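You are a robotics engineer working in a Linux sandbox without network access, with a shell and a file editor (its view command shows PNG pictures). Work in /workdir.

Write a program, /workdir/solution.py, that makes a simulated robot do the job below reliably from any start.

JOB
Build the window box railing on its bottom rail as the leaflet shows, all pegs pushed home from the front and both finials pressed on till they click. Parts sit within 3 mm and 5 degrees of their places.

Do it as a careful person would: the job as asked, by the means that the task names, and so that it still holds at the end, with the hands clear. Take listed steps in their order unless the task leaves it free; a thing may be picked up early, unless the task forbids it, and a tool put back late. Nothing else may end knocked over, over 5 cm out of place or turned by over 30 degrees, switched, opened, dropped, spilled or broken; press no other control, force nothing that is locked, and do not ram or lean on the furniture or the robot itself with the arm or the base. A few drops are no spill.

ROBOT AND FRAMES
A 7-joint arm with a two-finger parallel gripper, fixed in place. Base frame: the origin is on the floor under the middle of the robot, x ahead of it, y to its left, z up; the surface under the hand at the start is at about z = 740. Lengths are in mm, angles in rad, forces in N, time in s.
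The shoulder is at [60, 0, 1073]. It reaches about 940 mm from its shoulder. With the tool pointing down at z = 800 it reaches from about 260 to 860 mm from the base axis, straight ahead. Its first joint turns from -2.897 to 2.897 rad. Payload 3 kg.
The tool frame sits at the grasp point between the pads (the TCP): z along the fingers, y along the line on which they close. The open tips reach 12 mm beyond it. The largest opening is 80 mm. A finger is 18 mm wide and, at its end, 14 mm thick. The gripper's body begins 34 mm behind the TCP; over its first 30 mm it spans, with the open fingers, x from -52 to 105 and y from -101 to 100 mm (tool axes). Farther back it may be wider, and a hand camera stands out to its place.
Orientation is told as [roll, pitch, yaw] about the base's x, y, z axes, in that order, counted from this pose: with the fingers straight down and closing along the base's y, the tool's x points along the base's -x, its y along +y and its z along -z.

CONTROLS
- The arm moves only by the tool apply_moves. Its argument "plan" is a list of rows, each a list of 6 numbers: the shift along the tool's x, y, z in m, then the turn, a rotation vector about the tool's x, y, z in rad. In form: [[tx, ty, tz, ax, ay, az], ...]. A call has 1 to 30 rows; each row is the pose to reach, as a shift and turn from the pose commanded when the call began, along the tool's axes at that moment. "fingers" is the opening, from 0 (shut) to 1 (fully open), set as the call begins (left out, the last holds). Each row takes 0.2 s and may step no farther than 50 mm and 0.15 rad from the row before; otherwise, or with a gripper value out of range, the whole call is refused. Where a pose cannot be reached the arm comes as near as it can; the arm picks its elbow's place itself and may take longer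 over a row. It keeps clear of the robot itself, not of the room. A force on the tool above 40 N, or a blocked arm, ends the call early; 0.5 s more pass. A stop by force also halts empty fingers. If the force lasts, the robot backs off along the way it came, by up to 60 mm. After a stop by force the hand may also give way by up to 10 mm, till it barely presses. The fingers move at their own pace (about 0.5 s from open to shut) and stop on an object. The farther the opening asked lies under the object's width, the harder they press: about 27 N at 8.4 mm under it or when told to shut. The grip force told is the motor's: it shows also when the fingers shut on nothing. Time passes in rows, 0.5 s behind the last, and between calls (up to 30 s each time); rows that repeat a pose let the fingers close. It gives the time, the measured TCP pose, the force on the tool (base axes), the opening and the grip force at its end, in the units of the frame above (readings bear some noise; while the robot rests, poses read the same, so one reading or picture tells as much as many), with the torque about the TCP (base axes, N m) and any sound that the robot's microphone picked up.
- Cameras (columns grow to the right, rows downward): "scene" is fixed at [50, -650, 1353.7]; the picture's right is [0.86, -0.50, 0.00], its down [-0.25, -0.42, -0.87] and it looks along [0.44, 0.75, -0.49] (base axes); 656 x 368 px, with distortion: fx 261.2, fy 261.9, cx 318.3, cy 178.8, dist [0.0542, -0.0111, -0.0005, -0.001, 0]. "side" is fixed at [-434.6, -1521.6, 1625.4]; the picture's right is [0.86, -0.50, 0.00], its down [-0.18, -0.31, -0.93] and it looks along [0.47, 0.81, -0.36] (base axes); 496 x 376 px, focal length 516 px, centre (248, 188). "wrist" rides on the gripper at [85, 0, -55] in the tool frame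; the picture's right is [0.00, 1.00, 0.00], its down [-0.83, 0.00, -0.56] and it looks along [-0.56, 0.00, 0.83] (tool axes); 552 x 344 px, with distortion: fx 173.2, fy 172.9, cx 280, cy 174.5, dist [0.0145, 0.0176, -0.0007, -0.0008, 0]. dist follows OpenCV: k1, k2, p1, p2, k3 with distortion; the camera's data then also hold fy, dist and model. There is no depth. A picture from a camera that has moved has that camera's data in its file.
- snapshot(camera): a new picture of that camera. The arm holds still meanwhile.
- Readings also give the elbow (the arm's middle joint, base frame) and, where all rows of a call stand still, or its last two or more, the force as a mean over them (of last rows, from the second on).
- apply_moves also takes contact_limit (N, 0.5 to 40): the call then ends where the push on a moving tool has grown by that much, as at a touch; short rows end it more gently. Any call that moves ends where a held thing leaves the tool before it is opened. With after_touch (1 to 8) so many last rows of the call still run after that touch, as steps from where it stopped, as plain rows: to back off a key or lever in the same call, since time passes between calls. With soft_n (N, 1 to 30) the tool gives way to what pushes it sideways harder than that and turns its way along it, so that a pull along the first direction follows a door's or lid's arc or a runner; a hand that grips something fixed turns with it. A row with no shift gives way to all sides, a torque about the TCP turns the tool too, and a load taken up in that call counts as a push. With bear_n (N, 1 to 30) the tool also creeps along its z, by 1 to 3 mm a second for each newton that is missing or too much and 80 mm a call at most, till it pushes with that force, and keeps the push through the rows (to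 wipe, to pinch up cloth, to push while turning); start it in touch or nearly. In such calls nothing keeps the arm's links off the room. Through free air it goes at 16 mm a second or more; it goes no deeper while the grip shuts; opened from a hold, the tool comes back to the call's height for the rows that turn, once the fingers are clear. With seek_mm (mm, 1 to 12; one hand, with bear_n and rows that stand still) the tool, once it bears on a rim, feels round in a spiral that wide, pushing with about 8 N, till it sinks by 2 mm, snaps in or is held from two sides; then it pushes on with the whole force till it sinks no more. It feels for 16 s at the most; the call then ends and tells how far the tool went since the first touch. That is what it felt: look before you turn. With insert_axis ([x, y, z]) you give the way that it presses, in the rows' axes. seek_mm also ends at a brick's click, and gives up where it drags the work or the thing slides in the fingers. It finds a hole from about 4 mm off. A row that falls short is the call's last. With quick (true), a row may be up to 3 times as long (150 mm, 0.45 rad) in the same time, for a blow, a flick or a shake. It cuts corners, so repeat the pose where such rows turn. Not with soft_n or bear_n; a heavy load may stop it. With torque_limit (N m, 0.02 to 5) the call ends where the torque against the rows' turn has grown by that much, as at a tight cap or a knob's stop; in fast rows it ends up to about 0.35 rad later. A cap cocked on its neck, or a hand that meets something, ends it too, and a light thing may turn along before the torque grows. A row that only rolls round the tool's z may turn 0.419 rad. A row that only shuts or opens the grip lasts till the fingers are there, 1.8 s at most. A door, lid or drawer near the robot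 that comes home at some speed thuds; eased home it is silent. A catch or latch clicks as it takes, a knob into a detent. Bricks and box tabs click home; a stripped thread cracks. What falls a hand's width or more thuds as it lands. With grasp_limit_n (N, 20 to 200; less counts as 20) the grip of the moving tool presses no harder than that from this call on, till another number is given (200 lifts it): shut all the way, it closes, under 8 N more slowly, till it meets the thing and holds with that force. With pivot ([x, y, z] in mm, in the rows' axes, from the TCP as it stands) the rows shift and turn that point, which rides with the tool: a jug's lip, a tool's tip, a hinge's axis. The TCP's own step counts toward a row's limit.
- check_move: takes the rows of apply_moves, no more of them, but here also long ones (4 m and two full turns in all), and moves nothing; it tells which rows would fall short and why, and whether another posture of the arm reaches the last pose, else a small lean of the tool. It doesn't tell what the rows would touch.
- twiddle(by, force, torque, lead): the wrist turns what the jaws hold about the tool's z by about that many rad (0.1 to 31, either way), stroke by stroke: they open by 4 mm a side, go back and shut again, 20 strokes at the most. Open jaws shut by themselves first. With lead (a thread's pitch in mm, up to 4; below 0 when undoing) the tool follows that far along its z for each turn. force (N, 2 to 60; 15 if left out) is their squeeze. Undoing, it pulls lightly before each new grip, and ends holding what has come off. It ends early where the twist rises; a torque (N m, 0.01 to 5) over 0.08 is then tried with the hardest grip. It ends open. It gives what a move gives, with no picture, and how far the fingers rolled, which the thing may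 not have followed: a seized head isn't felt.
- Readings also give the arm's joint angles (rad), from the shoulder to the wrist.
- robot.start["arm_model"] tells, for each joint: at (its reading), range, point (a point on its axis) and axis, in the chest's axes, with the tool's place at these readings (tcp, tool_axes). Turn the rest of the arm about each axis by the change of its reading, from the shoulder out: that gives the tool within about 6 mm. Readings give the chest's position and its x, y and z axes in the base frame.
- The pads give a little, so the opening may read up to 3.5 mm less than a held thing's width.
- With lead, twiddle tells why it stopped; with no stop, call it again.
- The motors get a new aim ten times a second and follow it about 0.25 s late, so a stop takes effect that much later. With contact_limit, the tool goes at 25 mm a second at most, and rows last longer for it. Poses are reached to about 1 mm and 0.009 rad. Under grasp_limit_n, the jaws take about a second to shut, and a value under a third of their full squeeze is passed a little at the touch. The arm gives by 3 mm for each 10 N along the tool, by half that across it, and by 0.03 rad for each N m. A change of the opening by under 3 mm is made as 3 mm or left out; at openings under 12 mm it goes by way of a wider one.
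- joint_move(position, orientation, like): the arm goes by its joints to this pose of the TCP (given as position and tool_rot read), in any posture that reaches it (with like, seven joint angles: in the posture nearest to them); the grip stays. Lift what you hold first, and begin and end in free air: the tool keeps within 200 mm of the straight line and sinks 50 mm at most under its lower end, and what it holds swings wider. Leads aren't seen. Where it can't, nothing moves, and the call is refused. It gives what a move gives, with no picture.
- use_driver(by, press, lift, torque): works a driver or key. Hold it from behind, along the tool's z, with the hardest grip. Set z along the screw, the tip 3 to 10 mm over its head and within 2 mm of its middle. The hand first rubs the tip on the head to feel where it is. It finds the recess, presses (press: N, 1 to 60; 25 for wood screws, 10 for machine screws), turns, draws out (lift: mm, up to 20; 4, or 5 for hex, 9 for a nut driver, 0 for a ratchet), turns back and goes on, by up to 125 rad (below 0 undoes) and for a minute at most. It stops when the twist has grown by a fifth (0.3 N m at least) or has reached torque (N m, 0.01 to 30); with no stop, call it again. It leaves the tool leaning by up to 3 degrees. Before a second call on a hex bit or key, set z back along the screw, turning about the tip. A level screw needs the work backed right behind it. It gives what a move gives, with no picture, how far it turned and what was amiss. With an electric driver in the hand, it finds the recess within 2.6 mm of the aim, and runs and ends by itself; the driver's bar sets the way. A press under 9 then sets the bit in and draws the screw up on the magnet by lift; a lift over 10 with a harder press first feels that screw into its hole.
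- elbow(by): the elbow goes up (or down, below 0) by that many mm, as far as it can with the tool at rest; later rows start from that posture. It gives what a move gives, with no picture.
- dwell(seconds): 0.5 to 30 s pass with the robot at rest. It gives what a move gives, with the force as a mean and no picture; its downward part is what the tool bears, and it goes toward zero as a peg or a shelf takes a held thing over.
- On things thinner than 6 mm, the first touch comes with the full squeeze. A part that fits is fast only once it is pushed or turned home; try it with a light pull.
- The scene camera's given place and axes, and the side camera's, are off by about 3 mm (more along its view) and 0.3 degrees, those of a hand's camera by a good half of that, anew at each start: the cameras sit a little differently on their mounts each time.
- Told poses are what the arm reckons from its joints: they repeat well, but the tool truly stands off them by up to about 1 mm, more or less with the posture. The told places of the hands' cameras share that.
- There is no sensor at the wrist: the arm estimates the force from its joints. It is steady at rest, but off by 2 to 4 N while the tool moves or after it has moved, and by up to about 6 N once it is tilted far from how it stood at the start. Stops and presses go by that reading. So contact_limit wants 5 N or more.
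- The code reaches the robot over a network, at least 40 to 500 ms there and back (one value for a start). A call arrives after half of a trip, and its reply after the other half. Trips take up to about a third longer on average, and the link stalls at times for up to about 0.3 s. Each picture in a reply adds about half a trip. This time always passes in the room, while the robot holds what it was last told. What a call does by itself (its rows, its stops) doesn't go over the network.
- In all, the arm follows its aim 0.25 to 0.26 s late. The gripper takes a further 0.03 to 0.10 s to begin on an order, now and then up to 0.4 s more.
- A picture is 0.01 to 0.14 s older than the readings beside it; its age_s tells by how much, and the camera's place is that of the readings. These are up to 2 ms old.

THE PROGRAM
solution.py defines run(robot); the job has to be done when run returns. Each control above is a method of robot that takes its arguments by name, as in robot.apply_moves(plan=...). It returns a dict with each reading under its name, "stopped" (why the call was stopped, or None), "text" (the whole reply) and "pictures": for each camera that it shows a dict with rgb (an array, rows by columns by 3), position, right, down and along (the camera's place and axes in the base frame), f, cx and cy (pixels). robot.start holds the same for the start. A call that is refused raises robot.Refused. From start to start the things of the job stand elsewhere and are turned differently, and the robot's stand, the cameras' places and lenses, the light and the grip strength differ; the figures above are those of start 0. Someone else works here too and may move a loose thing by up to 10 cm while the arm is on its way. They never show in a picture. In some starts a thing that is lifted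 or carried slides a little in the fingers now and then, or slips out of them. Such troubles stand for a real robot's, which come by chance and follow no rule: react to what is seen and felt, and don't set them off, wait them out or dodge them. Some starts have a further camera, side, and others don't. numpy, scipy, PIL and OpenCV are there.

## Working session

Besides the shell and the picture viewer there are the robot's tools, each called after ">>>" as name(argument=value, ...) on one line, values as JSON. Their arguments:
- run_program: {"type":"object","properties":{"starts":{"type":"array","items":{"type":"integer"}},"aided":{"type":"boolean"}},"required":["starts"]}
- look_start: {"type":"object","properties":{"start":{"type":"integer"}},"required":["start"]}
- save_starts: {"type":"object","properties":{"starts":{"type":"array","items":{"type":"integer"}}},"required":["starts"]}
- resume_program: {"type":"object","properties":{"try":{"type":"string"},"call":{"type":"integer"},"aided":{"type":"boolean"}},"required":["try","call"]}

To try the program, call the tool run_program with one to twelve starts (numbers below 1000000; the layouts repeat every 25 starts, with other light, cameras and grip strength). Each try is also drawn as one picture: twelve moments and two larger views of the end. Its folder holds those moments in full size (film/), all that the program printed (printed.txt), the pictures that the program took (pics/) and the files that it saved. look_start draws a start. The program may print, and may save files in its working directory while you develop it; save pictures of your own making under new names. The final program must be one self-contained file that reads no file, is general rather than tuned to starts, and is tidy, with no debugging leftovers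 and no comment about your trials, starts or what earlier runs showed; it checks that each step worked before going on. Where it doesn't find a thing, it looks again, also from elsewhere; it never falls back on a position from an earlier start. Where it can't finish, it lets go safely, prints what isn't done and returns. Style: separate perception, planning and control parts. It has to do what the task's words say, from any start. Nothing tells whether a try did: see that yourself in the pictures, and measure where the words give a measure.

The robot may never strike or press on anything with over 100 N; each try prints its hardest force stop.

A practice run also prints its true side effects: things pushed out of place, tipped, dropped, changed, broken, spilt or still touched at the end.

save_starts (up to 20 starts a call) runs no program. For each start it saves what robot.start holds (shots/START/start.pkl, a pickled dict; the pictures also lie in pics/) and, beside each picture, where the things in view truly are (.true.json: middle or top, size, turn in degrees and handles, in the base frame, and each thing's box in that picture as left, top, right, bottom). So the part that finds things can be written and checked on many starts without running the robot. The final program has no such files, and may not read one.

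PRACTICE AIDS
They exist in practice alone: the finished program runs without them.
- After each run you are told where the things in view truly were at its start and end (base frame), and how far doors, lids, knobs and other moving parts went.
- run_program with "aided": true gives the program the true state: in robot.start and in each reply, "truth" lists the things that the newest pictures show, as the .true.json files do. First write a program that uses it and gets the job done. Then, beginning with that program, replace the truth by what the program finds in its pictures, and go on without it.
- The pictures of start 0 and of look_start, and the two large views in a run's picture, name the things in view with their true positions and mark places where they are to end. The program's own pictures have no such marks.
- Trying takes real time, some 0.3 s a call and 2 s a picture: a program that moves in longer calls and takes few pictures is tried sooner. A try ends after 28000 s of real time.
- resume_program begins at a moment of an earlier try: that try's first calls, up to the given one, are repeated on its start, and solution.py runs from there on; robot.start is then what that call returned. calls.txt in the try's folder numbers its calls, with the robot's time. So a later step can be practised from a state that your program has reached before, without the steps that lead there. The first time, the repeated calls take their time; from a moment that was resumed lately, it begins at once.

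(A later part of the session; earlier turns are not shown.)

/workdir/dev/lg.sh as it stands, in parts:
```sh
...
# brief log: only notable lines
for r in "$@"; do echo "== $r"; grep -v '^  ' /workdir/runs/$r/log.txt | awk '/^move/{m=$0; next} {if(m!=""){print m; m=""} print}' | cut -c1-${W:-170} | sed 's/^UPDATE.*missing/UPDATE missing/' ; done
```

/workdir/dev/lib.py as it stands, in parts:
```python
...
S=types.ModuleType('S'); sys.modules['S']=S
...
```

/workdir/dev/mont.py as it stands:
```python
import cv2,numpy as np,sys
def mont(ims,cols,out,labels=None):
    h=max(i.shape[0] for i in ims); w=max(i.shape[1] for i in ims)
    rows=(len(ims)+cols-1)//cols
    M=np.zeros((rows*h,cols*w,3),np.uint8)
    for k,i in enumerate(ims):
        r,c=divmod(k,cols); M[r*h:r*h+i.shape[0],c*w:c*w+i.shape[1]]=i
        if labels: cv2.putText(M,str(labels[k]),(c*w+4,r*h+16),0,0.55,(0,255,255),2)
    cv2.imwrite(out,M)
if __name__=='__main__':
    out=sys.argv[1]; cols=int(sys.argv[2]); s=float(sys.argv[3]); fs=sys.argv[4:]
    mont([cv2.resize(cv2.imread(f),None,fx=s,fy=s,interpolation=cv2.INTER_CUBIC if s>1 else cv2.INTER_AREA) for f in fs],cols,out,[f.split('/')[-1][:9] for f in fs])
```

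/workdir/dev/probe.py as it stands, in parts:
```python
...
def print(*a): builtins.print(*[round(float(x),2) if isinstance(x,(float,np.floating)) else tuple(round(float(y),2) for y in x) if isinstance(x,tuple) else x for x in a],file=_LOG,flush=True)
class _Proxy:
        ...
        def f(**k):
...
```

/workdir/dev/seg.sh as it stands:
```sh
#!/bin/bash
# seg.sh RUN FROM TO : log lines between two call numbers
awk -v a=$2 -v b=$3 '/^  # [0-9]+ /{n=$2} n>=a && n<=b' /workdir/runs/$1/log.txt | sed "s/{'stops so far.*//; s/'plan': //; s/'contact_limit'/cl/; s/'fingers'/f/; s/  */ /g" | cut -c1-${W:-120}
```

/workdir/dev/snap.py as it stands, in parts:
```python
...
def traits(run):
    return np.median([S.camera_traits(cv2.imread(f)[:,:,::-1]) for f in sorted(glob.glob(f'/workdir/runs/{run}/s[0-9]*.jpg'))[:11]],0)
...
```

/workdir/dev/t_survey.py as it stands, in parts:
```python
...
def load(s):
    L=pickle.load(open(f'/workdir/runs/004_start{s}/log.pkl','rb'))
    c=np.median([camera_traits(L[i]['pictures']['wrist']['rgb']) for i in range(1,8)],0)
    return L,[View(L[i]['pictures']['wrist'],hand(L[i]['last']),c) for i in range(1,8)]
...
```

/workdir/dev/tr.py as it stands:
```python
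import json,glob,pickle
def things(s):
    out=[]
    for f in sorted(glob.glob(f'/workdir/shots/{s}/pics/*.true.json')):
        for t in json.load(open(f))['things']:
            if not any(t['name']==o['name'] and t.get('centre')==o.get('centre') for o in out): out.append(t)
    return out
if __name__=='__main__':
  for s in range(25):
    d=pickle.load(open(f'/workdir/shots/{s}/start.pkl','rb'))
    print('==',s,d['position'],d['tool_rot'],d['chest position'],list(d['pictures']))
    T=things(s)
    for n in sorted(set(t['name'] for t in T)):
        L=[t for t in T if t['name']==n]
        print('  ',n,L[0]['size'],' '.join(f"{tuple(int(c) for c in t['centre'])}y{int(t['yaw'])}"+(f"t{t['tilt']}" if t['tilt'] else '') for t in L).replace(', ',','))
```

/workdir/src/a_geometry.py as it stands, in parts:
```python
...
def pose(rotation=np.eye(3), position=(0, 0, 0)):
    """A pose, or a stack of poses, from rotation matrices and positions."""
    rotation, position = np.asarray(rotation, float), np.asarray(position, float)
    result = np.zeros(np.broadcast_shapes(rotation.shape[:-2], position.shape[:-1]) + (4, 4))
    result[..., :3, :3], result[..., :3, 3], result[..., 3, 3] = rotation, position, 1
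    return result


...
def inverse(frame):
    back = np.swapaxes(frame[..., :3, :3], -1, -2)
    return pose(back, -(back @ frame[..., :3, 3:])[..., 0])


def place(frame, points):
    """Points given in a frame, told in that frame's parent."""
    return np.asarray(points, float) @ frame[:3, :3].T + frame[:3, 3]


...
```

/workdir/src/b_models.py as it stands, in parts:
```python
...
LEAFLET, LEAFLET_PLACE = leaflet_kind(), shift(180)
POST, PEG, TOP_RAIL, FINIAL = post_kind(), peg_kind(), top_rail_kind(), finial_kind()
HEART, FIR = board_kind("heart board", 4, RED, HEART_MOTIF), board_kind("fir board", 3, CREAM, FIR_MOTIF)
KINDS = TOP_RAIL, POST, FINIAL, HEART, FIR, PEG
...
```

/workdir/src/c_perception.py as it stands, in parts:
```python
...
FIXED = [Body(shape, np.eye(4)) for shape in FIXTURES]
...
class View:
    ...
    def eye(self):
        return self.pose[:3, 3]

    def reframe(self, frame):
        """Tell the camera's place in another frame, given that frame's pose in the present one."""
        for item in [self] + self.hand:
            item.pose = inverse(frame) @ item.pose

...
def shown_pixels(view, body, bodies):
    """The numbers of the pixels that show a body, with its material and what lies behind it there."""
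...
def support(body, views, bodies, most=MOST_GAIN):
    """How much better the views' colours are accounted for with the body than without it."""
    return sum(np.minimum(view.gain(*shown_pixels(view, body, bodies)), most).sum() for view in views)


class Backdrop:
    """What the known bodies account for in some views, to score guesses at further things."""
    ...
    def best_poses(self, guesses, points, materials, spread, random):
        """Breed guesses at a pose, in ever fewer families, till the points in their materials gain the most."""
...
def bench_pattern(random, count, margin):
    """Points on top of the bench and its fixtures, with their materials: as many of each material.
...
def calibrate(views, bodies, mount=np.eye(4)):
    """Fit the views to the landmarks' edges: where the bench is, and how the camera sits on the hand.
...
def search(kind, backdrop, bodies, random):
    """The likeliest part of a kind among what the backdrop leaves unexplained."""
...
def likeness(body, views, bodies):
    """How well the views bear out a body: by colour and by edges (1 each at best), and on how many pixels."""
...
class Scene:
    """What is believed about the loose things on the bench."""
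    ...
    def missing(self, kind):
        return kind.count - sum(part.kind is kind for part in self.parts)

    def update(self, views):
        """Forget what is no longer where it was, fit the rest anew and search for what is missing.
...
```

```bash
cd /workdir; grep '^UPDATE' runs/018_start106/log.txt | sed 's/.*missing/missing/' | head -14; cat dev/snap.py; ls runs/018_start106 | head -40; cat dev/probe.py
```

```text
missing ['post']
missing ['post']
missing ['post']
missing ['post']
missing ['post']
missing ['post']
missing ['post']
missing ['post']
missing ['post']
missing []
missing []
missing []
import os; os.environ['OMP_NUM_THREADS']='1'
from lib import *
KN={k.name:k for k in S.KINDS+(S.LEAFLET,)}
import functools
@functools.lru_cache
def traits(run):
    return np.median([S.camera_traits(cv2.imread(f)[:,:,::-1]) for f in sorted(glob.glob(f'/workdir/runs/{run}/s[0-9]*.jpg'))[:11]],0)
def load(run,n):
    d=pickle.load(open(f'/workdir/runs/{run}/s{n:04d}.pkl','rb')); p=dict(d['pic']); p['rgb']=cv2.imread(f'/workdir/runs/{run}/s{n:04d}.jpg')[:,:,::-1]
    T=S.inverse(d['frame'])@toolpose(d['reading']); w=d['reading']['gripper_width']
    hand=[S.Body(S.HAND_BODY,T)]+[S.Body(S.FINGER,j) for j in S.jaws(T,w)]
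    v=S.View(p,hand,traits(run)); v.pose=S.inverse(d['frame'])@v.pose@(d['mount'] if d['cam']=='wrist' else np.eye(4))
    parts=[S.Part(KN[k].shape,P,KN[k],b) for k,P,b,h in d['parts']]; held=[q for q,x in zip(parts,d['parts']) if x[3]]
    return d,v,T,parts,(held[0] if held else None)
if __name__=='__main__':
    run=sys.argv[1]; ims=[]
    for n in sys.argv[2:]:
        d,v,T,parts,held=load(run,int(n)); b=S.FIXED+parts
        ims.append(overlay(v,b,2 if len(sys.argv)<=4 else 1,only=S.FIXED[:4]+parts))
    if len(ims)%2 and len(ims)>2: ims.append(ims[0]*0)
    cv2.imwrite('/workdir/v/a.png',np.vstack(ims) if len(ims)<=2 else np.vstack([np.hstack(ims[i:i+2]) for i in range(0,len(ims),2)]))
calls.txt
film
film.png
lay.pkl
log.txt
pics
printed.txt
s0003.jpg
s0003.pkl
s0007.jpg
s0007.pkl
s0010.jpg
s0010.pkl
s0014.jpg
s0014.pkl
s0018.jpg
s0018.pkl
s0021.jpg
s0021.pkl
s0025.jpg
s0025.pkl
s0028.jpg
s0028.pkl
s0032.jpg
s0032.pkl
s0035.jpg
s0035.pkl
s0039.jpg
s0039.pkl
s0042.jpg
s0042.pkl
s0047.jpg
s0047.pkl
s0051.jpg
s0051.pkl
s0055.jpg
s0055.pkl
s0058.jpg
s0058.pkl
s0062.jpg


# ---- dev probe
import builtins,pickle,time,traceback,os
np.set_printoptions(precision=3,suppress=True,linewidth=250)
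_LOG=open('log.txt','w'); _T0=time.time(); _N=[0,0]
def print(*a): builtins.print(*[round(float(x),2) if isinstance(x,(float,np.floating)) else tuple(round(float(y),2) for y in x) if isinstance(x,tuple) else x for x in a],file=_LOG,flush=True)
class _Proxy:
    def __init__(s,r): s._r=r; s.start=r.start; s.Refused=r.Refused
    def __getattr__(s,n):
        def f(**k):
            _N[0]+=1
            try: r=getattr(s._r,n)(**k)
            except s._r.Refused as e: print('  #',_N[0],n,'REFUSED',str(e)[:300],'FROM',s.b.arm.joints.tolist(),'TO',np.round(k.get('like',0),3).tolist()); raise
            if n=='snapshot':
                b=s.b; c=k['camera']; p=dict(r['pictures'][c]); cv2.imwrite(f's{_N[0]:04d}.jpg',p.pop('rgb')[:,:,::-1],[1,96,cv2.IMWRITE_JPEG_SAMPLING_FACTOR,cv2.IMWRITE_JPEG_SAMPLING_FACTOR_444])
                pickle.dump(dict(pic=p,cam=c,reading={a:v for a,v in b.arm.reading.items() if a!='pictures'},frame=b.arm.frame,mount=b.arm.mount,truth=r.get('truth'),parts=[(q.kind.name,q.pose,q.built,q is b.held) for q in b.scene.parts]),open(f's{_N[0]:04d}.pkl','wb'))
                print('  #',_N[0],'snap')
            else:
                ex={a:v for a,v in r.items() if a not in('stopped','text','time','position','tool_rot','force','ft_torque','gripper_width','gripper_force','joint angles','elbow','chest position','chest axes','pictures','truth') and 'joints allow' not in a and 'stopped' not in a and 'mean' not in a}
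                print('  #',_N[0],n[:5],r['time'],{a:(len(v) if a=='plan' else round(v,2)) for a,v in k.items() if a not in('position','orientation','like')},place(inverse(s.b.arm.frame),r['position']).round(1),'F',(np.array(r['force'])@s.b.arm.frame[:3,:3]).round(),'w',r['gripper_width'],('dq',np.abs(np.array(r['joint angles'])-k['like']).max().round(2)) [1] if 'like' in k else '',(r['stopped'] or '').replace('the force on the tool changed by as much as was asked; the commanded pose now lies on the ro','CONTACT')[:110].split('CONTACT')[0],(str(ex)[-110:]+' Q '+str(r['joint angles']) if 'reach' in str(ex) else ex) or '')
            return r
        return f
_upd=Scene.update
def _update(self,views):
    _upd(self,views); _N[1]+=1
    print('UPDATE',[(p.kind.name[:4],p.pose[:3,3].round().astype(int).tolist()) for p in self.parts if not p.built],'missing',[k.name for k in KINDS if self.missing(k)])
    if _N[1]==1: pickle.dump((_P.b.arm.frame,[(p.kind.name,p.pose) for p in self.parts]),open('lay.pkl','wb'))
Scene.update=_update
def _wrap(cls,name,after=None,before=None):
    f=getattr(cls,name)
    def g(self,*a,**k):
        c=before(self,*a,**k) if before else None
        r=f(self,*a,**k)
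        if after: after(self,r,c,*a,**k)
        return r
    setattr(cls,name,g)
_i=lambda v:np.round(v).astype(int).tolist()
_tw=lambda a,b:(to_twist(inverse(a)@b)*[1,1,1,57.3,57.3,57.3]).round(1)
_lk=lambda p,v,s:'%.2f %.2f %d'%likeness(p,v,s.bodies)
def _cf(s,r,c,p,v,*a,**k):
    t=_tw(c,p.pose); print('  confirm' if r and abs(t[:3]).max()<2.5 else 'CONFIRM',p.kind.name,r,t,_lk(p,v,s))
_wrap(Scene,'confirm',_cf,lambda s,p,*a,**k:p.pose)
_wrap(Scene,'in_hand',lambda s,r,c,p,T,v,*a:print('  grip' if p.pose is c else 'GRIP SHIFT',_tw(np.eye(4),inverse(T)@p.pose@inverse(c)@T),_lk(p,[v],s)),lambda s,p,*a:p.pose)
_wrap(Planner,'next_move',lambda s,r,c,*a:print('move',type(r).__name__,*([r.part.kind.name,_i(r.part.pose[:3,3]),_i(r.stroke) if isinstance(r,Drag) else r.seat and _i(r.seat.pose[:3,3]),r.cost,'t',_P.b.arm.reading['time']] if r else [])))
_wrap(Builder,'insert',lambda s,r,c,*a:print('  inserted' if _N[0]-c<9 else 'INSERTED',r,'calls',_N[0]-c),lambda *a:_N[0])
_wrap(Builder,'press',lambda s,r,c,p,seat,f:print('  pressed',seat.misfit(p),seat in s.pressed))
_wrap(Builder,'inspect',lambda s,*a:print('inspected',[(p.kind.name[:3],)+tuple(np.round(np.multiply(seat.misfit(p),[1,1,57.3]),1).tolist()) for seat,p in s.filled.items() if np.abs(np.multiply(seat.misfit(p),[1,1,20])).max()>1.2],len(s.filled)))
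_wrap(Builder,'follow',lambda s,r,c,*a:None if r else print('FOLLOW False #',_N[0]))
_cal=calibrate
def calibrate(*a):
    r=_cal(*a); print('bench',r[2],to_twist(r[1])); return r
def _sb(self,m): Exception.__init__(self,m); print('SETBACK',m[:150],'#',_N[0])
Setback.__init__=_sb
_B=Builder; _run=run
def Builder(robot):
    _P.b=_B(_P); MAIN(_P.b); return _P.b
def run(robot):
    global _P
    _P=_Proxy(robot)
    try: _run(_P)
    except Exception: print(traceback.format_exc()); builtins.print(traceback.format_exc()[-300:])
    print('END',round(time.time()-_T0),'cpu',round(time.process_time()),'t',_P.b.arm.reading['time'])
```

```bash
cd /workdir; ls runs/018_start106/s*.jpg | sed 's/.*\/s//; s/.jpg//' | tr '\n' ' '; cd dev; python snap.py 018_start106 21 67; cat lib.py
```

```text
0003 0007 0010 0014 0018 0021 0025 0028 0032 0035 0039 0042 0047 0051 0055 0058 0062 0067 0072 0078 0083 0092 0100 0105 0111 0116 0123 0127 0130 0134 0138 0141 0145 0148 0152 0155 0159 0162 0167 0171 0175 0178 0182 0187 0192 0197 0201 0204 0208 0212 0215 0219 0222 0226 0229 0233 0236 0241 0245 0249 0252 0256 0261 0266 0271 0275 0278 0282 0286 0289 0293 0296 0300 0303 0307 0310 0315 0319 0323 0326 0330 0335 0340 0345 0349 0352 0356 0360 0363 0367 0370 0374 0377 0381 0384 0389 0393 0397 0400 0404 0409 0414 0422 0427 0434 0441 0456 0464 0469 0475 0533 0540 0545 0549 0553 0556 0560 0564 0567 0571 0574 0578 0583 0588 0593 0598 0610 0617 0622 0626 0631 0641 0647 0652 0657 0662 0668 0673 0679 0684 0689 0694 0699 0704 0712 0717 0722 0727 0735 0740 0745 0751 0756 0761 0766 0771 0777 0782 0788 0793 0797 0802 0806 0811 0816 0821 0827 0832 0842 0859 0863 0866 0870 0874 0877 0881 0884 0888 0893 0899 0904 0909 0919 0924 0929 0935 0940 0950 0954 0959 0963 0968 0978 0982 0986 0989 import glob,pickle,sys,types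,numpy as np,cv2
sys.path.insert(0,'/workdir/dev')
from mont import mont
S=types.ModuleType('S'); sys.modules['S']=S
for f in sorted(glob.glob('/workdir/src/*.py')): exec(compile(open(f).read(),f,'exec'),S.__dict__)
np.set_printoptions(precision=2,suppress=True,linewidth=170)
def toolpose(r): return S.pose(S.Rotation.from_euler('xyz',r['tool_rot']).as_matrix()@np.diag([-1.,1,-1]),r['position'])
def overlay(view,bodies,s=3,only=None,crop=None):
    im=cv2.resize(view.rgb[:,:,::-1].astype(np.uint8),None,fx=s,fy=s,interpolation=cv2.INTER_CUBIC)
    for b in (only or bodies):
        e=S.visible_edges(view,b,bodies)
        for p,k in zip(e['pixels'],e['kind']): cv2.circle(im,tuple(np.int32(np.round((p+.5)*s-.5))),1,[(255,255,0),(255,0,255),(0,255,255)][k],-1)
    if crop is not None:
        c=np.int32((view.project(np.array(crop[0],float))[0]+.5)*s); w,h=crop[1:]
        im=cv2.getRectSubPix(im,(w,h),(float(np.clip(c[0],0,im.shape[1]-1)),float(np.clip(c[1],0,im.shape[0]-1))))
    return im[::-1,::-1].copy() if view.hand else im
def hand(r):
    T=toolpose(r); w=r['gripper_width']; return [S.Body(S.HAND_BODY,T),S.Body(S.FINGER,T@S.shift(y=w/2)),S.Body(S.FINGER,T@S.HALF_TURN@S.shift(y=w/2))]
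```

View /workdir/v/a.png

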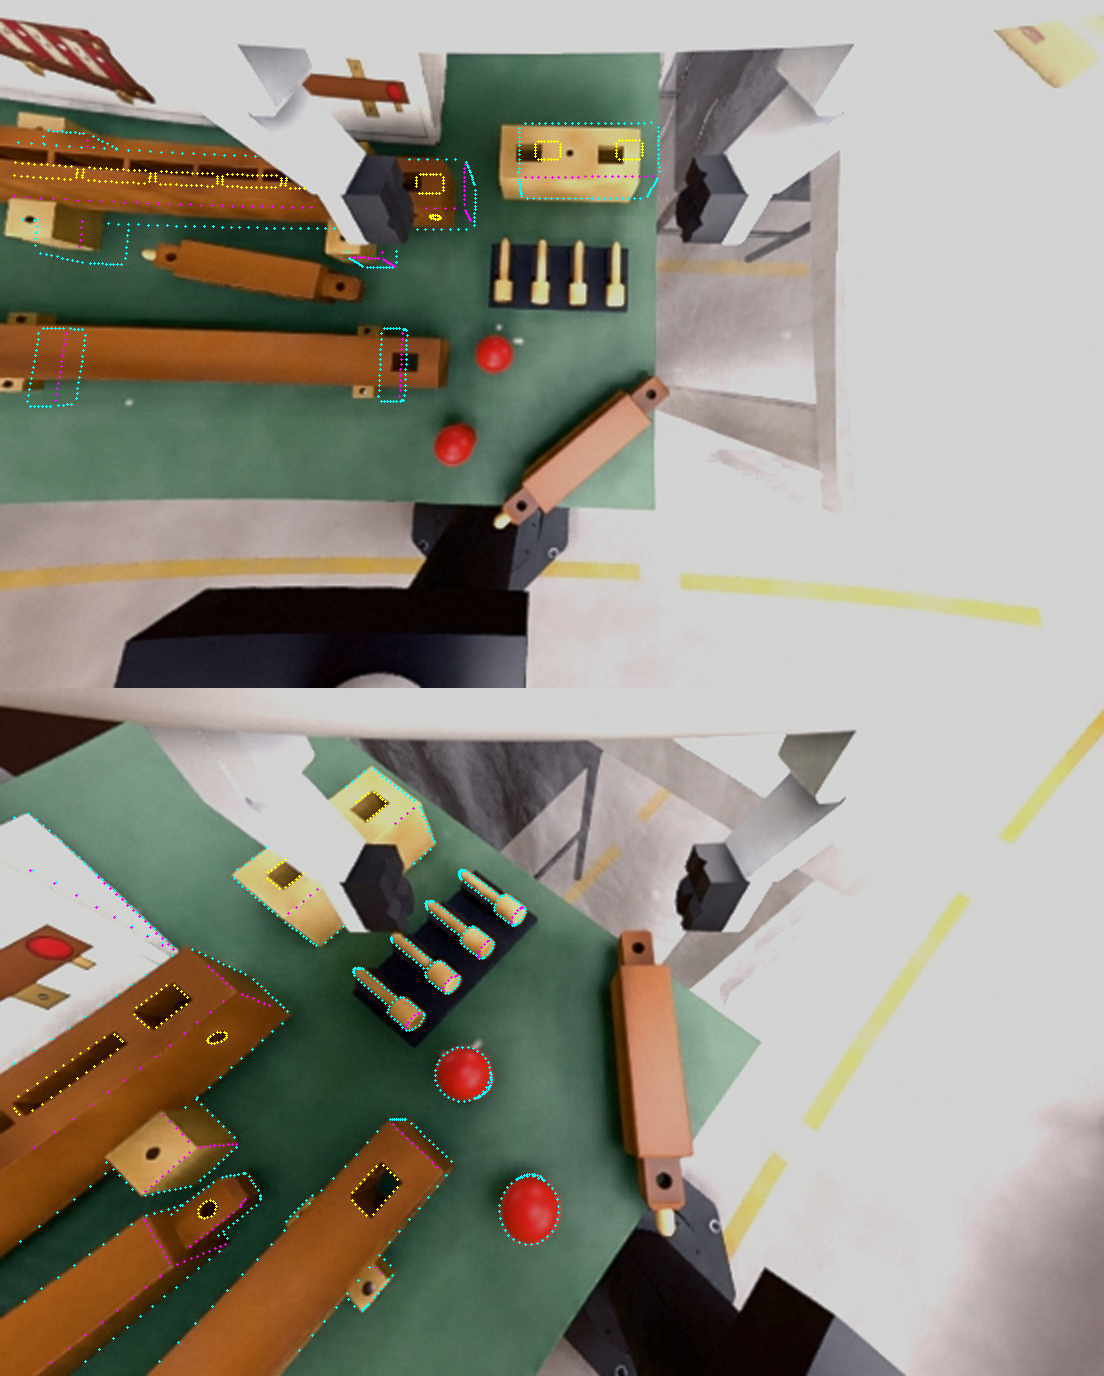

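```bash
cd /workdir/dev; cat > t_glare.py <<'E'
from snap import *
run='018_start106'
ns=[123,127,130,134,138,141,145,148,152]
L=[load(run,n) for n in ns]; views=[l[1] for l in L]
d,v,T,parts,h=load(run,427-5)
post=[p for p in parts if p.kind is S.POST and p.pose[1,3]<-300][0]; print(post.pose[:3,3])
others=L[-1][3]
b=S.FIXED+others
for n,l in zip(ns,L):
    v=l[1]; num,mat,back=S.shown_pixels(v,post,b)
    if len(num)>30:
        raw=cv2.imread(f'/workdir/runs/{run}/s{n:04d}.jpg')[:,:,::-1].reshape(-1,3)
        print(n,len(num),np.median(raw[num],0),np.round(S.likeness(post,[v],b),2),round(S.support(post,[v],b)))
print(traits(run),S.likeness(post,views,b),S.support(post,views,b))
bd=S.Backdrop(views,b)
for k in range(3):
    p=S.search(S.POST,bd,b,np.random.default_rng(k)); print(p.pose[:3,3],S.likeness(p,views,b),S.support(p,views,b))
E
python t_glare.py; ls; cat t_survey.py
```

```text
[-233.7  -359.96   16.27]
130 2533 [245. 171. 141.] [  -0.03    0.82 2533.  ] 4690
134 4142 [196.  134.5 108. ] [   0.05    0.85 4142.  ] 7192
141 2168 [252. 193. 160.] [  -0.74    0.87 2168.  ] 2634
145 3412 [197.  143.  121.5] [   0.66    0.88 3412.  ] 7009
148 1099 [128.  71.  36.] [   0.93    0.87 1099.  ] 2591
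152 5307 [203. 127.  79.] [   0.88    0.82 5307.  ] 12154
[15.    3.    1.45] (np.float32(0.35062906), np.float64(0.8534575459374845), 18661) 36270.66
[-233.44 -359.63   16.33] (np.float32(0.3662885), np.float64(0.867939797196415), 18699) 36551.586
[-233.44 -359.63   16.33] (np.float32(0.3663267), np.float64(0.8679368324252441), 18700) 36548.586
[-233.44 -359.63   16.33] (np.float32(0.3663267), np.float64(0.8679532615929682), 18700) 36548.586
build.py
col.pkl
col.py
col2.py
col3.py
col4.py
col5.py
colours.npy
ex2.py
exlib.py
expo.pkl
final_check.py
fitboard.py
fitdim.py
hand.pkl
held.py
lay.py
lay0.pkl
lay1.pkl
lay10.pkl
lay11.pkl
lay12.pkl
lay13.pkl
lay14.pkl
lay15.pkl
lay16.pkl
lay17.pkl
lay18.pkl
lay19.pkl
lay2.pkl
lay20.pkl
lay21.pkl
lay22.pkl
lay23.pkl
lay24.pkl
lay3.pkl
lay4.pkl
lay5.pkl
lay6.pkl
lay7.pkl
lay8.pkl
lay9.pkl
lg.sh
lg2.sh
lib.py
m_rad.py
m_self.py
m_settle.py
mont.py
probe.py
room.py
seg.sh
slides.py
slides2.py
snap.py
state.py
sub.py
t_bench.py
t_dbg.py
t_dbg2.py
t_drag.py
t_expo.py
t_first.py
t_glare.py
t_hand.py
t_hand2.py
t_hand3.py
t_hand4.py
t_hand5.py
t_leaf.py
t_like.py
t_plan.py
t_res.py
t_round.py
t_self.py
t_self2.py
t_show.py
t_slide.py
t_slide2.py
t_survey.py
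t_width.py
top.py
tr.py
tri.py
truth.py
up.py
why.py
zoom2.py
zoomheld.py
from lib import *
from S import *
from lay import layout
import time
def load(s):
    L=pickle.load(open(f'/workdir/runs/004_start{s}/log.pkl','rb'))
    c=np.median([camera_traits(L[i]['pictures']['wrist']['rgb']) for i in range(1,8)],0)
    return L,[View(L[i]['pictures']['wrist'],hand(L[i]['last']),c) for i in range(1,8)]
if __name__=='__main__':
  for s in map(int,sys.argv[1:]):
    T,B,yaw=layout(s); t=time.time(); L,V=load(s); rnd=np.random.default_rng(s)
    G=B@from_twist([12,25,0,0,0,.02])
    for v in V: v.reframe(G)
    (P,*_),sc=Backdrop(V,[]).best_poses(np.eye(4)[None],*bench_pattern(rnd,600,12),np.array([60,60,0,0,0,.12]),rnd); G=G@P
    for v in V: v.reframe(P)
    b,m,q=calibrate(V,FIXED); G=G@b
    sc=Scene(rnd); o=''; bl=sc.believable
    def B2(p,v,strictly=False):
        global o
        r=bl(p,v,strictly); l=likeness(p,v,sc.bodies); g=support(p,v,sc.bodies)
        if (not r and not strictly) or (r and g<1.3*l[2]): o+=f' [{int(r)} {p.kind.name[:4]} {p.pose[:3,3].round()} {l[0]:.2f} {l[1]:.2f} {l[2]} g{g:.0f}]'
        return r
    sc.believable=B2; sc.update(V)
    for p in sc.parts:
        if p.kind is LEAFLET: continue
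        C=np.array([place(inverse(B),t['centre']) for t in T if t['name']=={'post':'railing post'}.get(p.kind.name,p.kind.name)]); d=np.linalg.norm(C-p.pose[:3,3],axis=1).min(); l=likeness(p,V,sc.bodies)
        if d>2.2 or l[0]<.65 or l[1]<.6: o+=f' {p.kind.name[:4]} d{d:.1f} {l[0]:.2f} {l[1]:.2f};'
    print(s,to_twist(inverse(B)@G)[:3],round(q,2),round(time.time()-t),'missing',[k.name for k in KINDS if sc.missing(k)],o,flush=True)
    pickle.dump((G,[(p.kind.name,p.pose) for p in sc.parts]),open(f'/workdir/dev/lay{s}.pkl','wb'))
```

```bash
cd /workdir/dev; cat t_expo.py | head -50; cat truth.py; ls ../runs | tr '\n' ' '; du -sh ../runs; df -h /workdir | tail -1
```

```text
import os; os.environ['OMP_NUM_THREADS']='1'
from lib import *
from S import *
from lay import layout
R=[]
starts=sorted(int(x) for x in os.listdir('/workdir/shots'))
for s in starts:
    d=pickle.load(open(f'/workdir/shots/{s}/start.pkl','rb')); T,B,yaw=layout(s); r=[s]
    for c in('wrist','scene'):
        v=View(d['pictures'][c],hand(d) if c=='wrist' else ()); v.reframe(B)
        dep,mat,_=cast(FIXED+[Body(LEAFLET.shape,LEAFLET_PLACE)]+v.hand,v.eye,v.rays()); px=v.rgb.reshape(-1,3)
        r+=list(np.median(px[mat==GREEN],0))+[px.mean(),(px.min(1)>250).mean()*100]
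    R.append(r)
R=np.array(R); pickle.dump(R,open('expo.pkl','wb'))
o=R[np.argsort(R[:,2])]
print('wrist G pct',np.percentile(R[:,2],[0,5,25,50,75,90,95,100])); print('scene G pct',np.percentile(R[:,7],[0,5,25,50,75,90,95,100]))
print(o[:5].astype(int)); print(o[-14:].astype(int))
ims=[]
for s in list(o[:4,0])+list(o[-12:,0]):
    im=pickle.load(open(f'/workdir/shots/{int(s)}/start.pkl','rb'))['pictures']['wrist']['rgb'][::-1,::-1,::-1]; im=cv2.resize(im,(368,229),interpolation=cv2.INTER_AREA); cv2.putText(im,str(int(s)),(5,20),0,.7,(255,0,255),2); ims.append(im)
cv2.imwrite('/workdir/v/a.png',np.vstack([np.hstack(ims[i:i+4]) for i in range(0,16,4)]))
from snap import *
from lay import layout
def track(run,verbose=True):
    _,B,yaw=layout(int(run.split('start')[1])%25); last=[]
    for f in sorted(glob.glob(f'/workdir/runs/{run}/s*.pkl')):
        d=pickle.load(open(f,'rb')); T=S.inverse(d['frame'])@toolpose(d['reading']); new=[]
        for t in d['truth'] or []:
            c=S.place(S.inverse(B),t['centre'])
            if not any(n==t['name'] and np.linalg.norm(c-p)<4 for n,p in last): new.append((t['name'],c,t['tilt']))
        last+=[x[:2] for x in new]
        if new and len(last)>len(new): print(f[-8:-4],'tool',T[:3,3].round(),[(n,c.round().astype(int).tolist(),t) for n,c,t in new])
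if __name__=='__main__': track(sys.argv[1])
003_start6 004_start0 004_start1 004_start10 004_start11 004_start2 004_start3 004_start4 004_start5 004_start6 004_start7 004_start8 004_start9 005_start6 006_start6 007_start1 007_start6 008_start6 009_start1 009_start10 009_start3 009_start6 010_start12 010_start13 010_start14 010_start15 010_start16 010_start17 010_start18 010_start19 011_start17 011_start19 012_start0 012_start17 012_start19 012_start2 012_start20 012_start21 012_start22 012_start23 012_start24 012_start4 012_start5 012_start8 017_start1 017_start10 017_start11 017_start22 017_start27 017_start3 017_start39 017_start42 017_start44 017_start6 017_start7 017_start9 018_start102 018_start106 018_start107 018_start111 018_start112 018_start113 018_start114 018_start115 018_start116 018_start118 018_start119 018_start197 2.3G	../runs
/dev/vda        252G  4.1G   78G   6% /
```

```bash
cd /workdir/dev; cat > t_stock.py <<'E'
# statistics of true and false candidates in the first survey of saved runs
from snap import *
from S import *
from lay import layout
def survey(run):
    fs=sorted(glob.glob(f'/workdir/runs/{run}/s[0-9]*.pkl'))[:9]; ns=[int(f[-8:-4]) for f in fs]
    L=[load(run,n) for n in ns]; L=[l for l in L if np.allclose(l[0]['frame'],L[0][0]['frame'])]; V=[l[1] for l in L]; G=L[0][0]['frame']; rnd=np.random.default_rng(0)
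    (P,*_),sc=Backdrop(V,[]).best_poses(np.eye(4)[None],*bench_pattern(rnd,600,12),np.array([60,60,0,0,0,.12]),rnd); G=G@P
    for v in V: v.reframe(P)
    b,m,q=calibrate(V,FIXED); G=G@b
    T={}
    for l in L:
        for t in l[0]['truth'] or []: T[(t['name'],tuple(np.round(np.array(t['centre'])/8)))]=place(inverse(G),t['centre'])
    return V,T,rnd,q
if __name__=='__main__':
  for run in sys.argv[2:]:
    try: V,T,rnd,q=survey(run)
    except Exception as e: print(run,'ERR',e); continue
    sc=Scene(rnd); sc.update(V); R=[]
    def rec(p,tag):
        C=[c for (n,_),c in T.items() if n=={'post':'railing post'}.get(p.kind.name,p.kind.name)]
        d=np.linalg.norm(np.array(C)-p.pose[:3,3],axis=1).min() if C else 99
        R.append((run,tag,p.kind.name,d,*likeness(p,V,sc.bodies),support(p,V,sc.bodies),p.pose[:3,3].copy()))
    for p in sc.parts:
        if p.kind is not LEAFLET: rec(p,'in')
    bd=Backdrop(V,sc.bodies)
    for k in (POST,PEG,PEG,FINIAL,HEART,FIR,TOP_RAIL) if 'TOP_RAIL' in dir() else KINDS: rec(search(k,bd,sc.bodies,rnd),'extra')
    print(run,round(q,2),[k.name for k in KINDS if sc.missing(k)],flush=True)
    pickle.dump(R,open(f'/tmp/stock_{sys.argv[1]}_{run}.pkl','wb'))
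E
grep -n "^KINDS\|^[A-Z_]* = Kind" ../src/b_models.py; R=$(ls ../runs | grep '^01[0278]_'); echo $R | wc -w; (echo $R | xargs -n 11 -P 2 python t_stock.py a > /tmp/stock_a.log 2>&1 &) ; sleep 100; cat /tmp/stock_a.log
```

```text
310:KINDS = TOP_RAIL, POST, FINIAL, HEART, FIR, PEG
44
010_start12 0.81 []
012_start2 0.77 []
010_start13 0.79 []
012_start20 0.63 []
```

```bash
cd /workdir; W=130 dev/seg.sh 018_start106 464 545 | awk 'NR<22 || NR>60'; sed -n '/^def peg_kind/,/^def /p;/^SEATS/,/^}/p;/^class Seat/,/^$/p' src/b_models.py | head -80
```

```text
 # 464 snap
 confirm peg True [-0.8 -0.6 0.9 0.1 0. 0.4] 1.00 0.89 1073
 # 465 apply 804.6 {2} [ -93.1 -401.5 52.4] F [ 2. 0. -2.] w 24.0 
 # 466 apply 807.0 {9, cl: 8.0} [ -86.3 -392.7 28. ] F [ 0. 1. -1.] w 24.0 
 # 467 apply 807.9 {1, f: 0.0} [ -86.3 -392.8 28. ] F [-1. -0. -1.] w 14.7 
 # 468 apply 809.5 {5} [ -86.1 -392.5 67.9] F [-0. 1. -1.] w 14.7 
 # 469 snap
 grip [-0. 0. -0. -0. -0. -0.] 0.56 0.40 1967
 # 470 joint 811.5 {} [-145.4 -203.4 112. ] F [ 1. 1. -2.] w 14.7 0.01 
 # 471 joint 812.7 {} [-133. -114. 86.5] F [ 1. -0. -1.] w 14.7 0.01 
 # 472 joint 815.4 {} [-95.8 168. 115.8] F [ 1. -1. -1.] w 14.7 0.04 
 # 473 apply 816.3 {2} [-86.8 184.3 78.6] F [ 1. 1. -1.] w 14.7 
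 # 474 apply 819.0 {7, cl: 12.0} [-81.3 196. 51.3] F [ 1. -0. -0.] w 14.7 
 # 475 snap
 grip [-0. 0. -0. -0. -0. -0.] 0.59 0.49 1962
 # 476 apply 820.1 {1} [-81.2 196. 51.5] F [ 1. 0. -0.] w 14.7 
 # 477 apply 821.5 {9, cl: 8.0} [-76.3 196. 51.9] F [-1. -0. 0.] w 14.7 stopped in row 4: 
 # 478 apply 822.6 {8, cl: 8.0} [-76.2 196.1 51.8] F [-1. 0. 0.] w 14.7 stopped in row 3: 
 # 479 apply 823.4 {1} [-82.5 195.7 51.4] F [ 1. -0. 0.] w 14.7 
 # 480 apply 824.1 {1} [-82.2 194.9 53.9] F [ 1. -0. 0.] w 14.7 
 # 481 apply 825.6 {10, cl: 8.0} [-76.2 195.6 53.4] F [-1. 1. 0.] w 14.7 stopped in row 5: 
 # 521 apply 866.1 {1} [-81.7 191.7 58. ] F [ 1. 2. -2.] w 14.8 
 # 522 apply 867.7 {10, cl: 8.0} [-74. 192.4 57.9] F [ 1. 3. -2.] w 14.8 stopped in row 6: 
 # 523 apply 869.3 {7, cl: 8.0} [-67.2 192.2 58.3] F [ 1. 0. -1.] w 14.7 stopped in row 5: 
 # 524 apply 870.5 {5, cl: 8.0} [-66.1 192.8 58.3] F [ 2. 1. -1.] w 14.8 stopped in row 3: 
 # 525 apply 871.7 {4, cl: 8.0} [-64.7 192.5 57.9] F [ 2. 1. -2.] w 14.8 stopped in row 3: 
 # 526 apply 872.9 {4, cl: 8.0} [-63.3 192.8 57.9] F [ 0. 2. -1.] w 14.8 stopped in row 3: 
 # 527 apply 874.1 {3, cl: 8.0} [-62. 192.3 58. ] F [ 0. 2. -0.] w 14.8 stopped in row 3: 
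 # 528 apply 875.4 {3, cl: 8.0} [-59.9 192.7 58.3] F [-0. 2. -0.] w 14.8 stopped in row 3: 
 # 529 apply 876.6 {2, cl: 8.0} [-59.1 192.9 58.1] F [ 0. 2. -0.] w 14.8 stopped in row 2: 
 # 530 apply 877.5 {2, cl: 14} [-58.2 193.2 57.7] F [-10. 3. -2.] w 15.0 
INSERTED 3.65 calls 55
 # 531 apply 878.9 {1, f: 0.37} [-58. 193. 57.8] F [0. 2. 0.] w 29.0 
 # 532 apply 880.4 {5} [-67. 167.7 100.6] F [ 0. 3. -1.] w 29.0 
 # 533 snap
CONFIRM peg False [0. 0. 0. 0. 0. 0.] -1.48 0.14 654
 # 534 apply 882.4 {5} [-78.5 147. 218.6] F [ 2. 1. -2.] w 29.0 
 # 535 joint 884.3 {} [-115. 184.2 262.2] F [-0. 1. -1.] w 29.0 0.0 
 # 536 joint 886.1 {} [-70.5 243. 274.1] F [-0. -0. -1.] w 29.0 0.01 
 # 537 joint 887.8 {} [-85.1 228.6 220.1] F [ 1. 2. -1.] w 29.0 0.01 
 # 538 apply 888.7 {2} [-84.8 228.9 196.6] F [ 1. 1. -2.] w 29.0 
 # 539 apply 889.9 {1, f: 1.0} [-84.9 228.9 196.3] F [ 1. 1. -2.] w 80.0 
 # 540 snap
 # 541 apply 891.1 {1} [-85. 228.6 220.2] F [ 1. 2. -1.] w 80.0 
 # 542 joint 892.4 {} [-84.8 190.2 249.3] F [ 2. 3. -2.] w 80.0 0.01 
 # 543 joint 894.0 {} [-86.2 170.1 227.8] F [ 1. 2. -0.] w 80.0 0.01 
 # 544 apply 895.4 {4} [-81.8 173.1 155.9] F [ 0. 1. -1.] w 80.0 
 # 545 snap
CONFIRM peg False [0. 0. 0. 0. 0. 0.] -1.44 0.24 619
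SETBACK the peg is not where it should be # 545
def peg_kind():
    boxes = Boxes.between(((-31.5, -8, -8), (PEG_SHOULDER + 1.5, 8, 8), 7.5), ((PEG_SHOULDER, -4, -4), (30.5, 4, 4), 4))
    grasps = pinches(boxes, (Y, 16, np.outer([-21, -25], X), (0, 3, 5.5, 8)), step=5)
    level = pinches(boxes, (Y, 16, [-21 * X], (5.5, 8)), step=15).tool
    skews = turn(np.outer([-45, -30, -15, 15, 30, 45], DEG * Z))
    return Kind("peg", 4, peg_shape(), boxes, turns_about(X, 36), HALF_TURN, [], [turn(5 * DEG * Y)],
                grasps, presses_on_head(), rough_pinches(boxes, level[:, None] @ skews))


def board_kind(name, count, material, motif):
class Seat:
    """A place for a part, and how the part gets into it."""
    pose: np.ndarray
    way: np.ndarray = field(default_factory=lambda: -Z)  # the direction in which it goes in
    depth: float = 0.0    # how far it travels from the mouth till it is home
    hover: float = 22.0   # how far before the mouth it is lined up
    short: float = 0.0    # how far from home it is let go, to be pressed home afterwards
    force: float = 7.0    # the push that sets it in
    presses: tuple = ()   # the ever harder pushes that it needs after that
    clicks: bool = False  # whether it is home only with a click
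    catch: float = 2.5    # how far off the middle the mouth still takes it

SEATS = {kind: [seat for _, other, seats in STEPS if other is kind for seat in seats] for kind in KINDS}
RACK_SEATS = [Seat(shift(x, y, RACK_FLOOR + 78), depth=RACK_TOP - RACK_FLOOR, force=12) for x, y in RACK_SLOTS]
BLOCK_SEATS = [Seat(shift(x, y, BLOCK_TOP - POST_SHOULDERS[0]), depth=33, force=16) for x, y in BLOCK_HOLES]
TRAY_PLACES = [shift(-62.8, y, 20.3) for y in CRADLE_YS]
OPEN_BENCH = np.array([[-220.0, -300.0], [-95.0, 215.0]])   # where a part that falls is easiest to get again
WORKROOM = Boxes.between(((-125, -262, 0), (75, 262, 270)))
HOLDERS = {POST: BLOCK_SEATS, HEART: RACK_SEATS, FIR: RACK_SEATS, TOP_RAIL: [Seat(shift(-164, 0, 27))]}
```

```bash
cd /workdir/dev; cat held.py | head -20; cat zoomheld.py; W=130 ./seg.sh 018_start106 481 521 | cut -c1-90 | awk 'NR%2==1'
```

```text
from snap import *
from lay import layout
def rows(run):
    _,B,yaw=layout(int(run.split('start')[1])%25)
    for f in sorted(glob.glob(f'/workdir/runs/{run}/s*.pkl')):
        d=pickle.load(open(f,'rb')); h=[x for x in d['parts'] if x[3]]
        if not h or not d['truth']: continue
        T=toolpose(d['reading']); P=d['frame']@h[0][1]
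        c=[t for t in d['truth'] if h[0][0] in t['name']]
        if not c: continue
        t=min(c,key=lambda t:np.linalg.norm(np.array(t['centre'])-P[:3,3]))
        yield int(f[-8:-4]),h[0][0],S.place(S.inverse(T),t['centre']),S.place(S.inverse(T),P[:3,3]),t['tilt'],np.degrees(np.arccos(P[2,2])),np.degrees(np.arccos(-T[2,2]))
if __name__=='__main__':
    lo,hi=(int(sys.argv[2]),int(sys.argv[3])) if len(sys.argv)>2 else (0,1e9)
    for n,k,tr,be,tt,bt,toolt in rows(sys.argv[1]):
        if lo<=n<=hi: print(n,k,'true in tool',tr.round(1),'believed(before)',be.round(1),'tilt',tt,round(bt,1),'tool',round(toolt))
from snap import *
def crop(run,n,k=5,box=(235,30,325,260),draw=True):
    d,v,T,parts,held=load(run,n); x0,y0,x1,y1=box
    im=cv2.resize(v.rgb[y0:y1,x0:x1,::-1].astype(np.uint8),None,fx=k,fy=k,interpolation=cv2.INTER_CUBIC)
    im=np.clip(255*(im/255.)**0.7,0,255).astype(np.uint8)
    if draw:
        held.pose=held.pose
        e=S.visible_edges(v,held,S.FIXED+parts)
        for p,kind in zip(e['pixels'],e['kind']):
            cv2.circle(im,(int((p[0]-x0+.5)*k),int((p[1]-y0+.5)*k)),1,[(255,255,0),(255,0,255),(0,255,255)][kind%3],-1)
    return im[::-1,::-1]
if __name__=='__main__':
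    ims=[crop(a.split(':')[0],int(a.split(':')[1]),4,(245,100,315,335)) for a in sys.argv[1:]]
    cv2.imwrite('/workdir/v/a.png',np.hstack(ims))
 # 481 apply 825.6 {10, cl: 8.0} [-76.2 195.6 53.4] F [-1. 1. 0.] w 14.7 stopped in row 5:
 # 483 apply 827.5 {1} [-81.4 195.1 54.2] F [ 1. 1. -0.] w 14.7 
 # 485 apply 829.8 {9, cl: 8.0} [-75.9 197.9 50. ] F [0. 1. 0.] w 14.7 stopped in row 5: 
 # 487 apply 831.6 {1} [-82.1 196.8 49.6] F [ 2. 1. -0.] w 14.7 
 # 489 apply 833.9 {10, cl: 8.0} [-75.7 193.8 50.2] F [-0. 0. -1.] w 14.7 stopped in row 5
 # 491 apply 835.8 {1} [-80.6 193.6 51.3] F [ 1. 1. -1.] w 14.7 
 # 493 apply 837.2 {1} [-81.1 198.5 52.4] F [ 0. -0. -1.] w 14.7 
 # 495 apply 839.8 {7, cl: 8.0} [-75.6 199.4 52.3] F [-0. -0. -1.] w 14.7 stopped in row 3
 # 497 apply 841.3 {1} [-81.6 193.9 56.5] F [-1. 2. -2.] w 14.7 
 # 499 apply 844.0 {8, cl: 8.0} [-75.5 193.9 55.9] F [-1. 1. -1.] w 14.7 stopped in row 3:
 # 501 apply 845.5 {1} [-81.2 198.2 47.3] F [ 1. 0. -0.] w 14.7 
 # 503 apply 848.1 {7, cl: 8.0} [-75. 198.8 47.3] F [ 1. 0. -1.] w 14.7 stopped in row 3: 
 # 505 apply 849.6 {1} [-81. 192.6 52.2] F [ 2. 1. -2.] w 14.7 
 # 507 apply 852.1 {7, cl: 8.0} [-74.7 193.2 52.2] F [-1. -0. 0.] w 14.8 stopped in row 3:
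 # 509 apply 853.6 {1} [-81.8 198.9 50.4] F [ 0. 0. -1.] w 14.8 
 # 511 apply 856.2 {7, cl: 8.0} [-74.5 199.8 51. ] F [-2. 1. -0.] w 14.8 stopped in row 2:
 # 513 apply 857.7 {1} [-81.5 197.9 55.2] F [-0. 3. -1.] w 14.8 
 # 515 apply 860.4 {7, cl: 8.0} [-74.3 197.4 54.9] F [ 0. 2. -0.] w 14.8 stopped in row 3:
 # 517 apply 861.9 {1} [-81.7 195.5 48.7] F [ 0. 1. -1.] w 14.8 
 # 519 apply 864.6 {7, cl: 8.0} [-73.8 195.4 48.5] F [ 1. 1. -1.] w 14.8 stopped in row 3:
 # 521 apply 866.1 {1} [-81.7 191.7 58. ] F [ 1. 2. -2.] w 14.8 
```

```bash
cd /workdir/dev; python held.py 018_start106 460 640; python zoomheld.py 018_start106:469 018_start106:475 018_start106:588 018_start106:593 018_start106:626; sed -n '/^STEPS/,/^SEATS/p' ../src/b_models.py
```

```text
469 peg true in tool [20.3 -0.8 12.9] believed(before) [20.4 -0.  13. ] tilt 5 0.2 tool 25
475 peg true in tool [20.7 -1.1 13.1] believed(before) [20.4  0.  13. ] tilt 15 10.2 tool 34
588 peg true in tool [-23.5   0.3  15.4] believed(before) [-23.4  -0.   15.3] tilt 0 0.1 tool 25
593 peg true in tool [-23.4   1.2  15. ] believed(before) [-23.4   0.   15.3] tilt 10 10.1 tool 33
622 peg true in tool [-22.    0.1  13.5] believed(before) [-23.4  -0.   14.1] tilt 0 0.7 tool 22
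626 peg true in tool [-22.1   0.9  13.4] believed(before) [-23.4  -0.   14.1] tilt 10 9.9 tool 28
STEPS = (
    ("posts", POST, [Seat(shift(0, y, POST_HEIGHT), depth=33, force=16, catch=3.2) for y in POST_YS]),
    ("lower pegs", PEG, peg_seats(POST_HEIGHT + POST_HOLES[0])),
    ("heart boards", HEART, board_seats(SLOT_YS[::2])),
    ("fir boards", FIR, board_seats(SLOT_YS[1::2])),
    ("top rail", TOP_RAIL, [Seat(shift(z=TOP_RAIL_HEIGHT), depth=45, force=16, catch=3.2)]),
    ("upper pegs", PEG, peg_seats(TOP_RAIL_HEIGHT)),
    ("finials", FINIAL, [Seat(shift(0, y, FINIAL_HEIGHT), depth=14.5, force=14, presses=(18, 28, 38, 40), clicks=True)
                         for y in POST_YS]),
)
SEATS = {kind: [seat for _, other, seats in STEPS if other is kind for seat in seats] for kind in KINDS}
```

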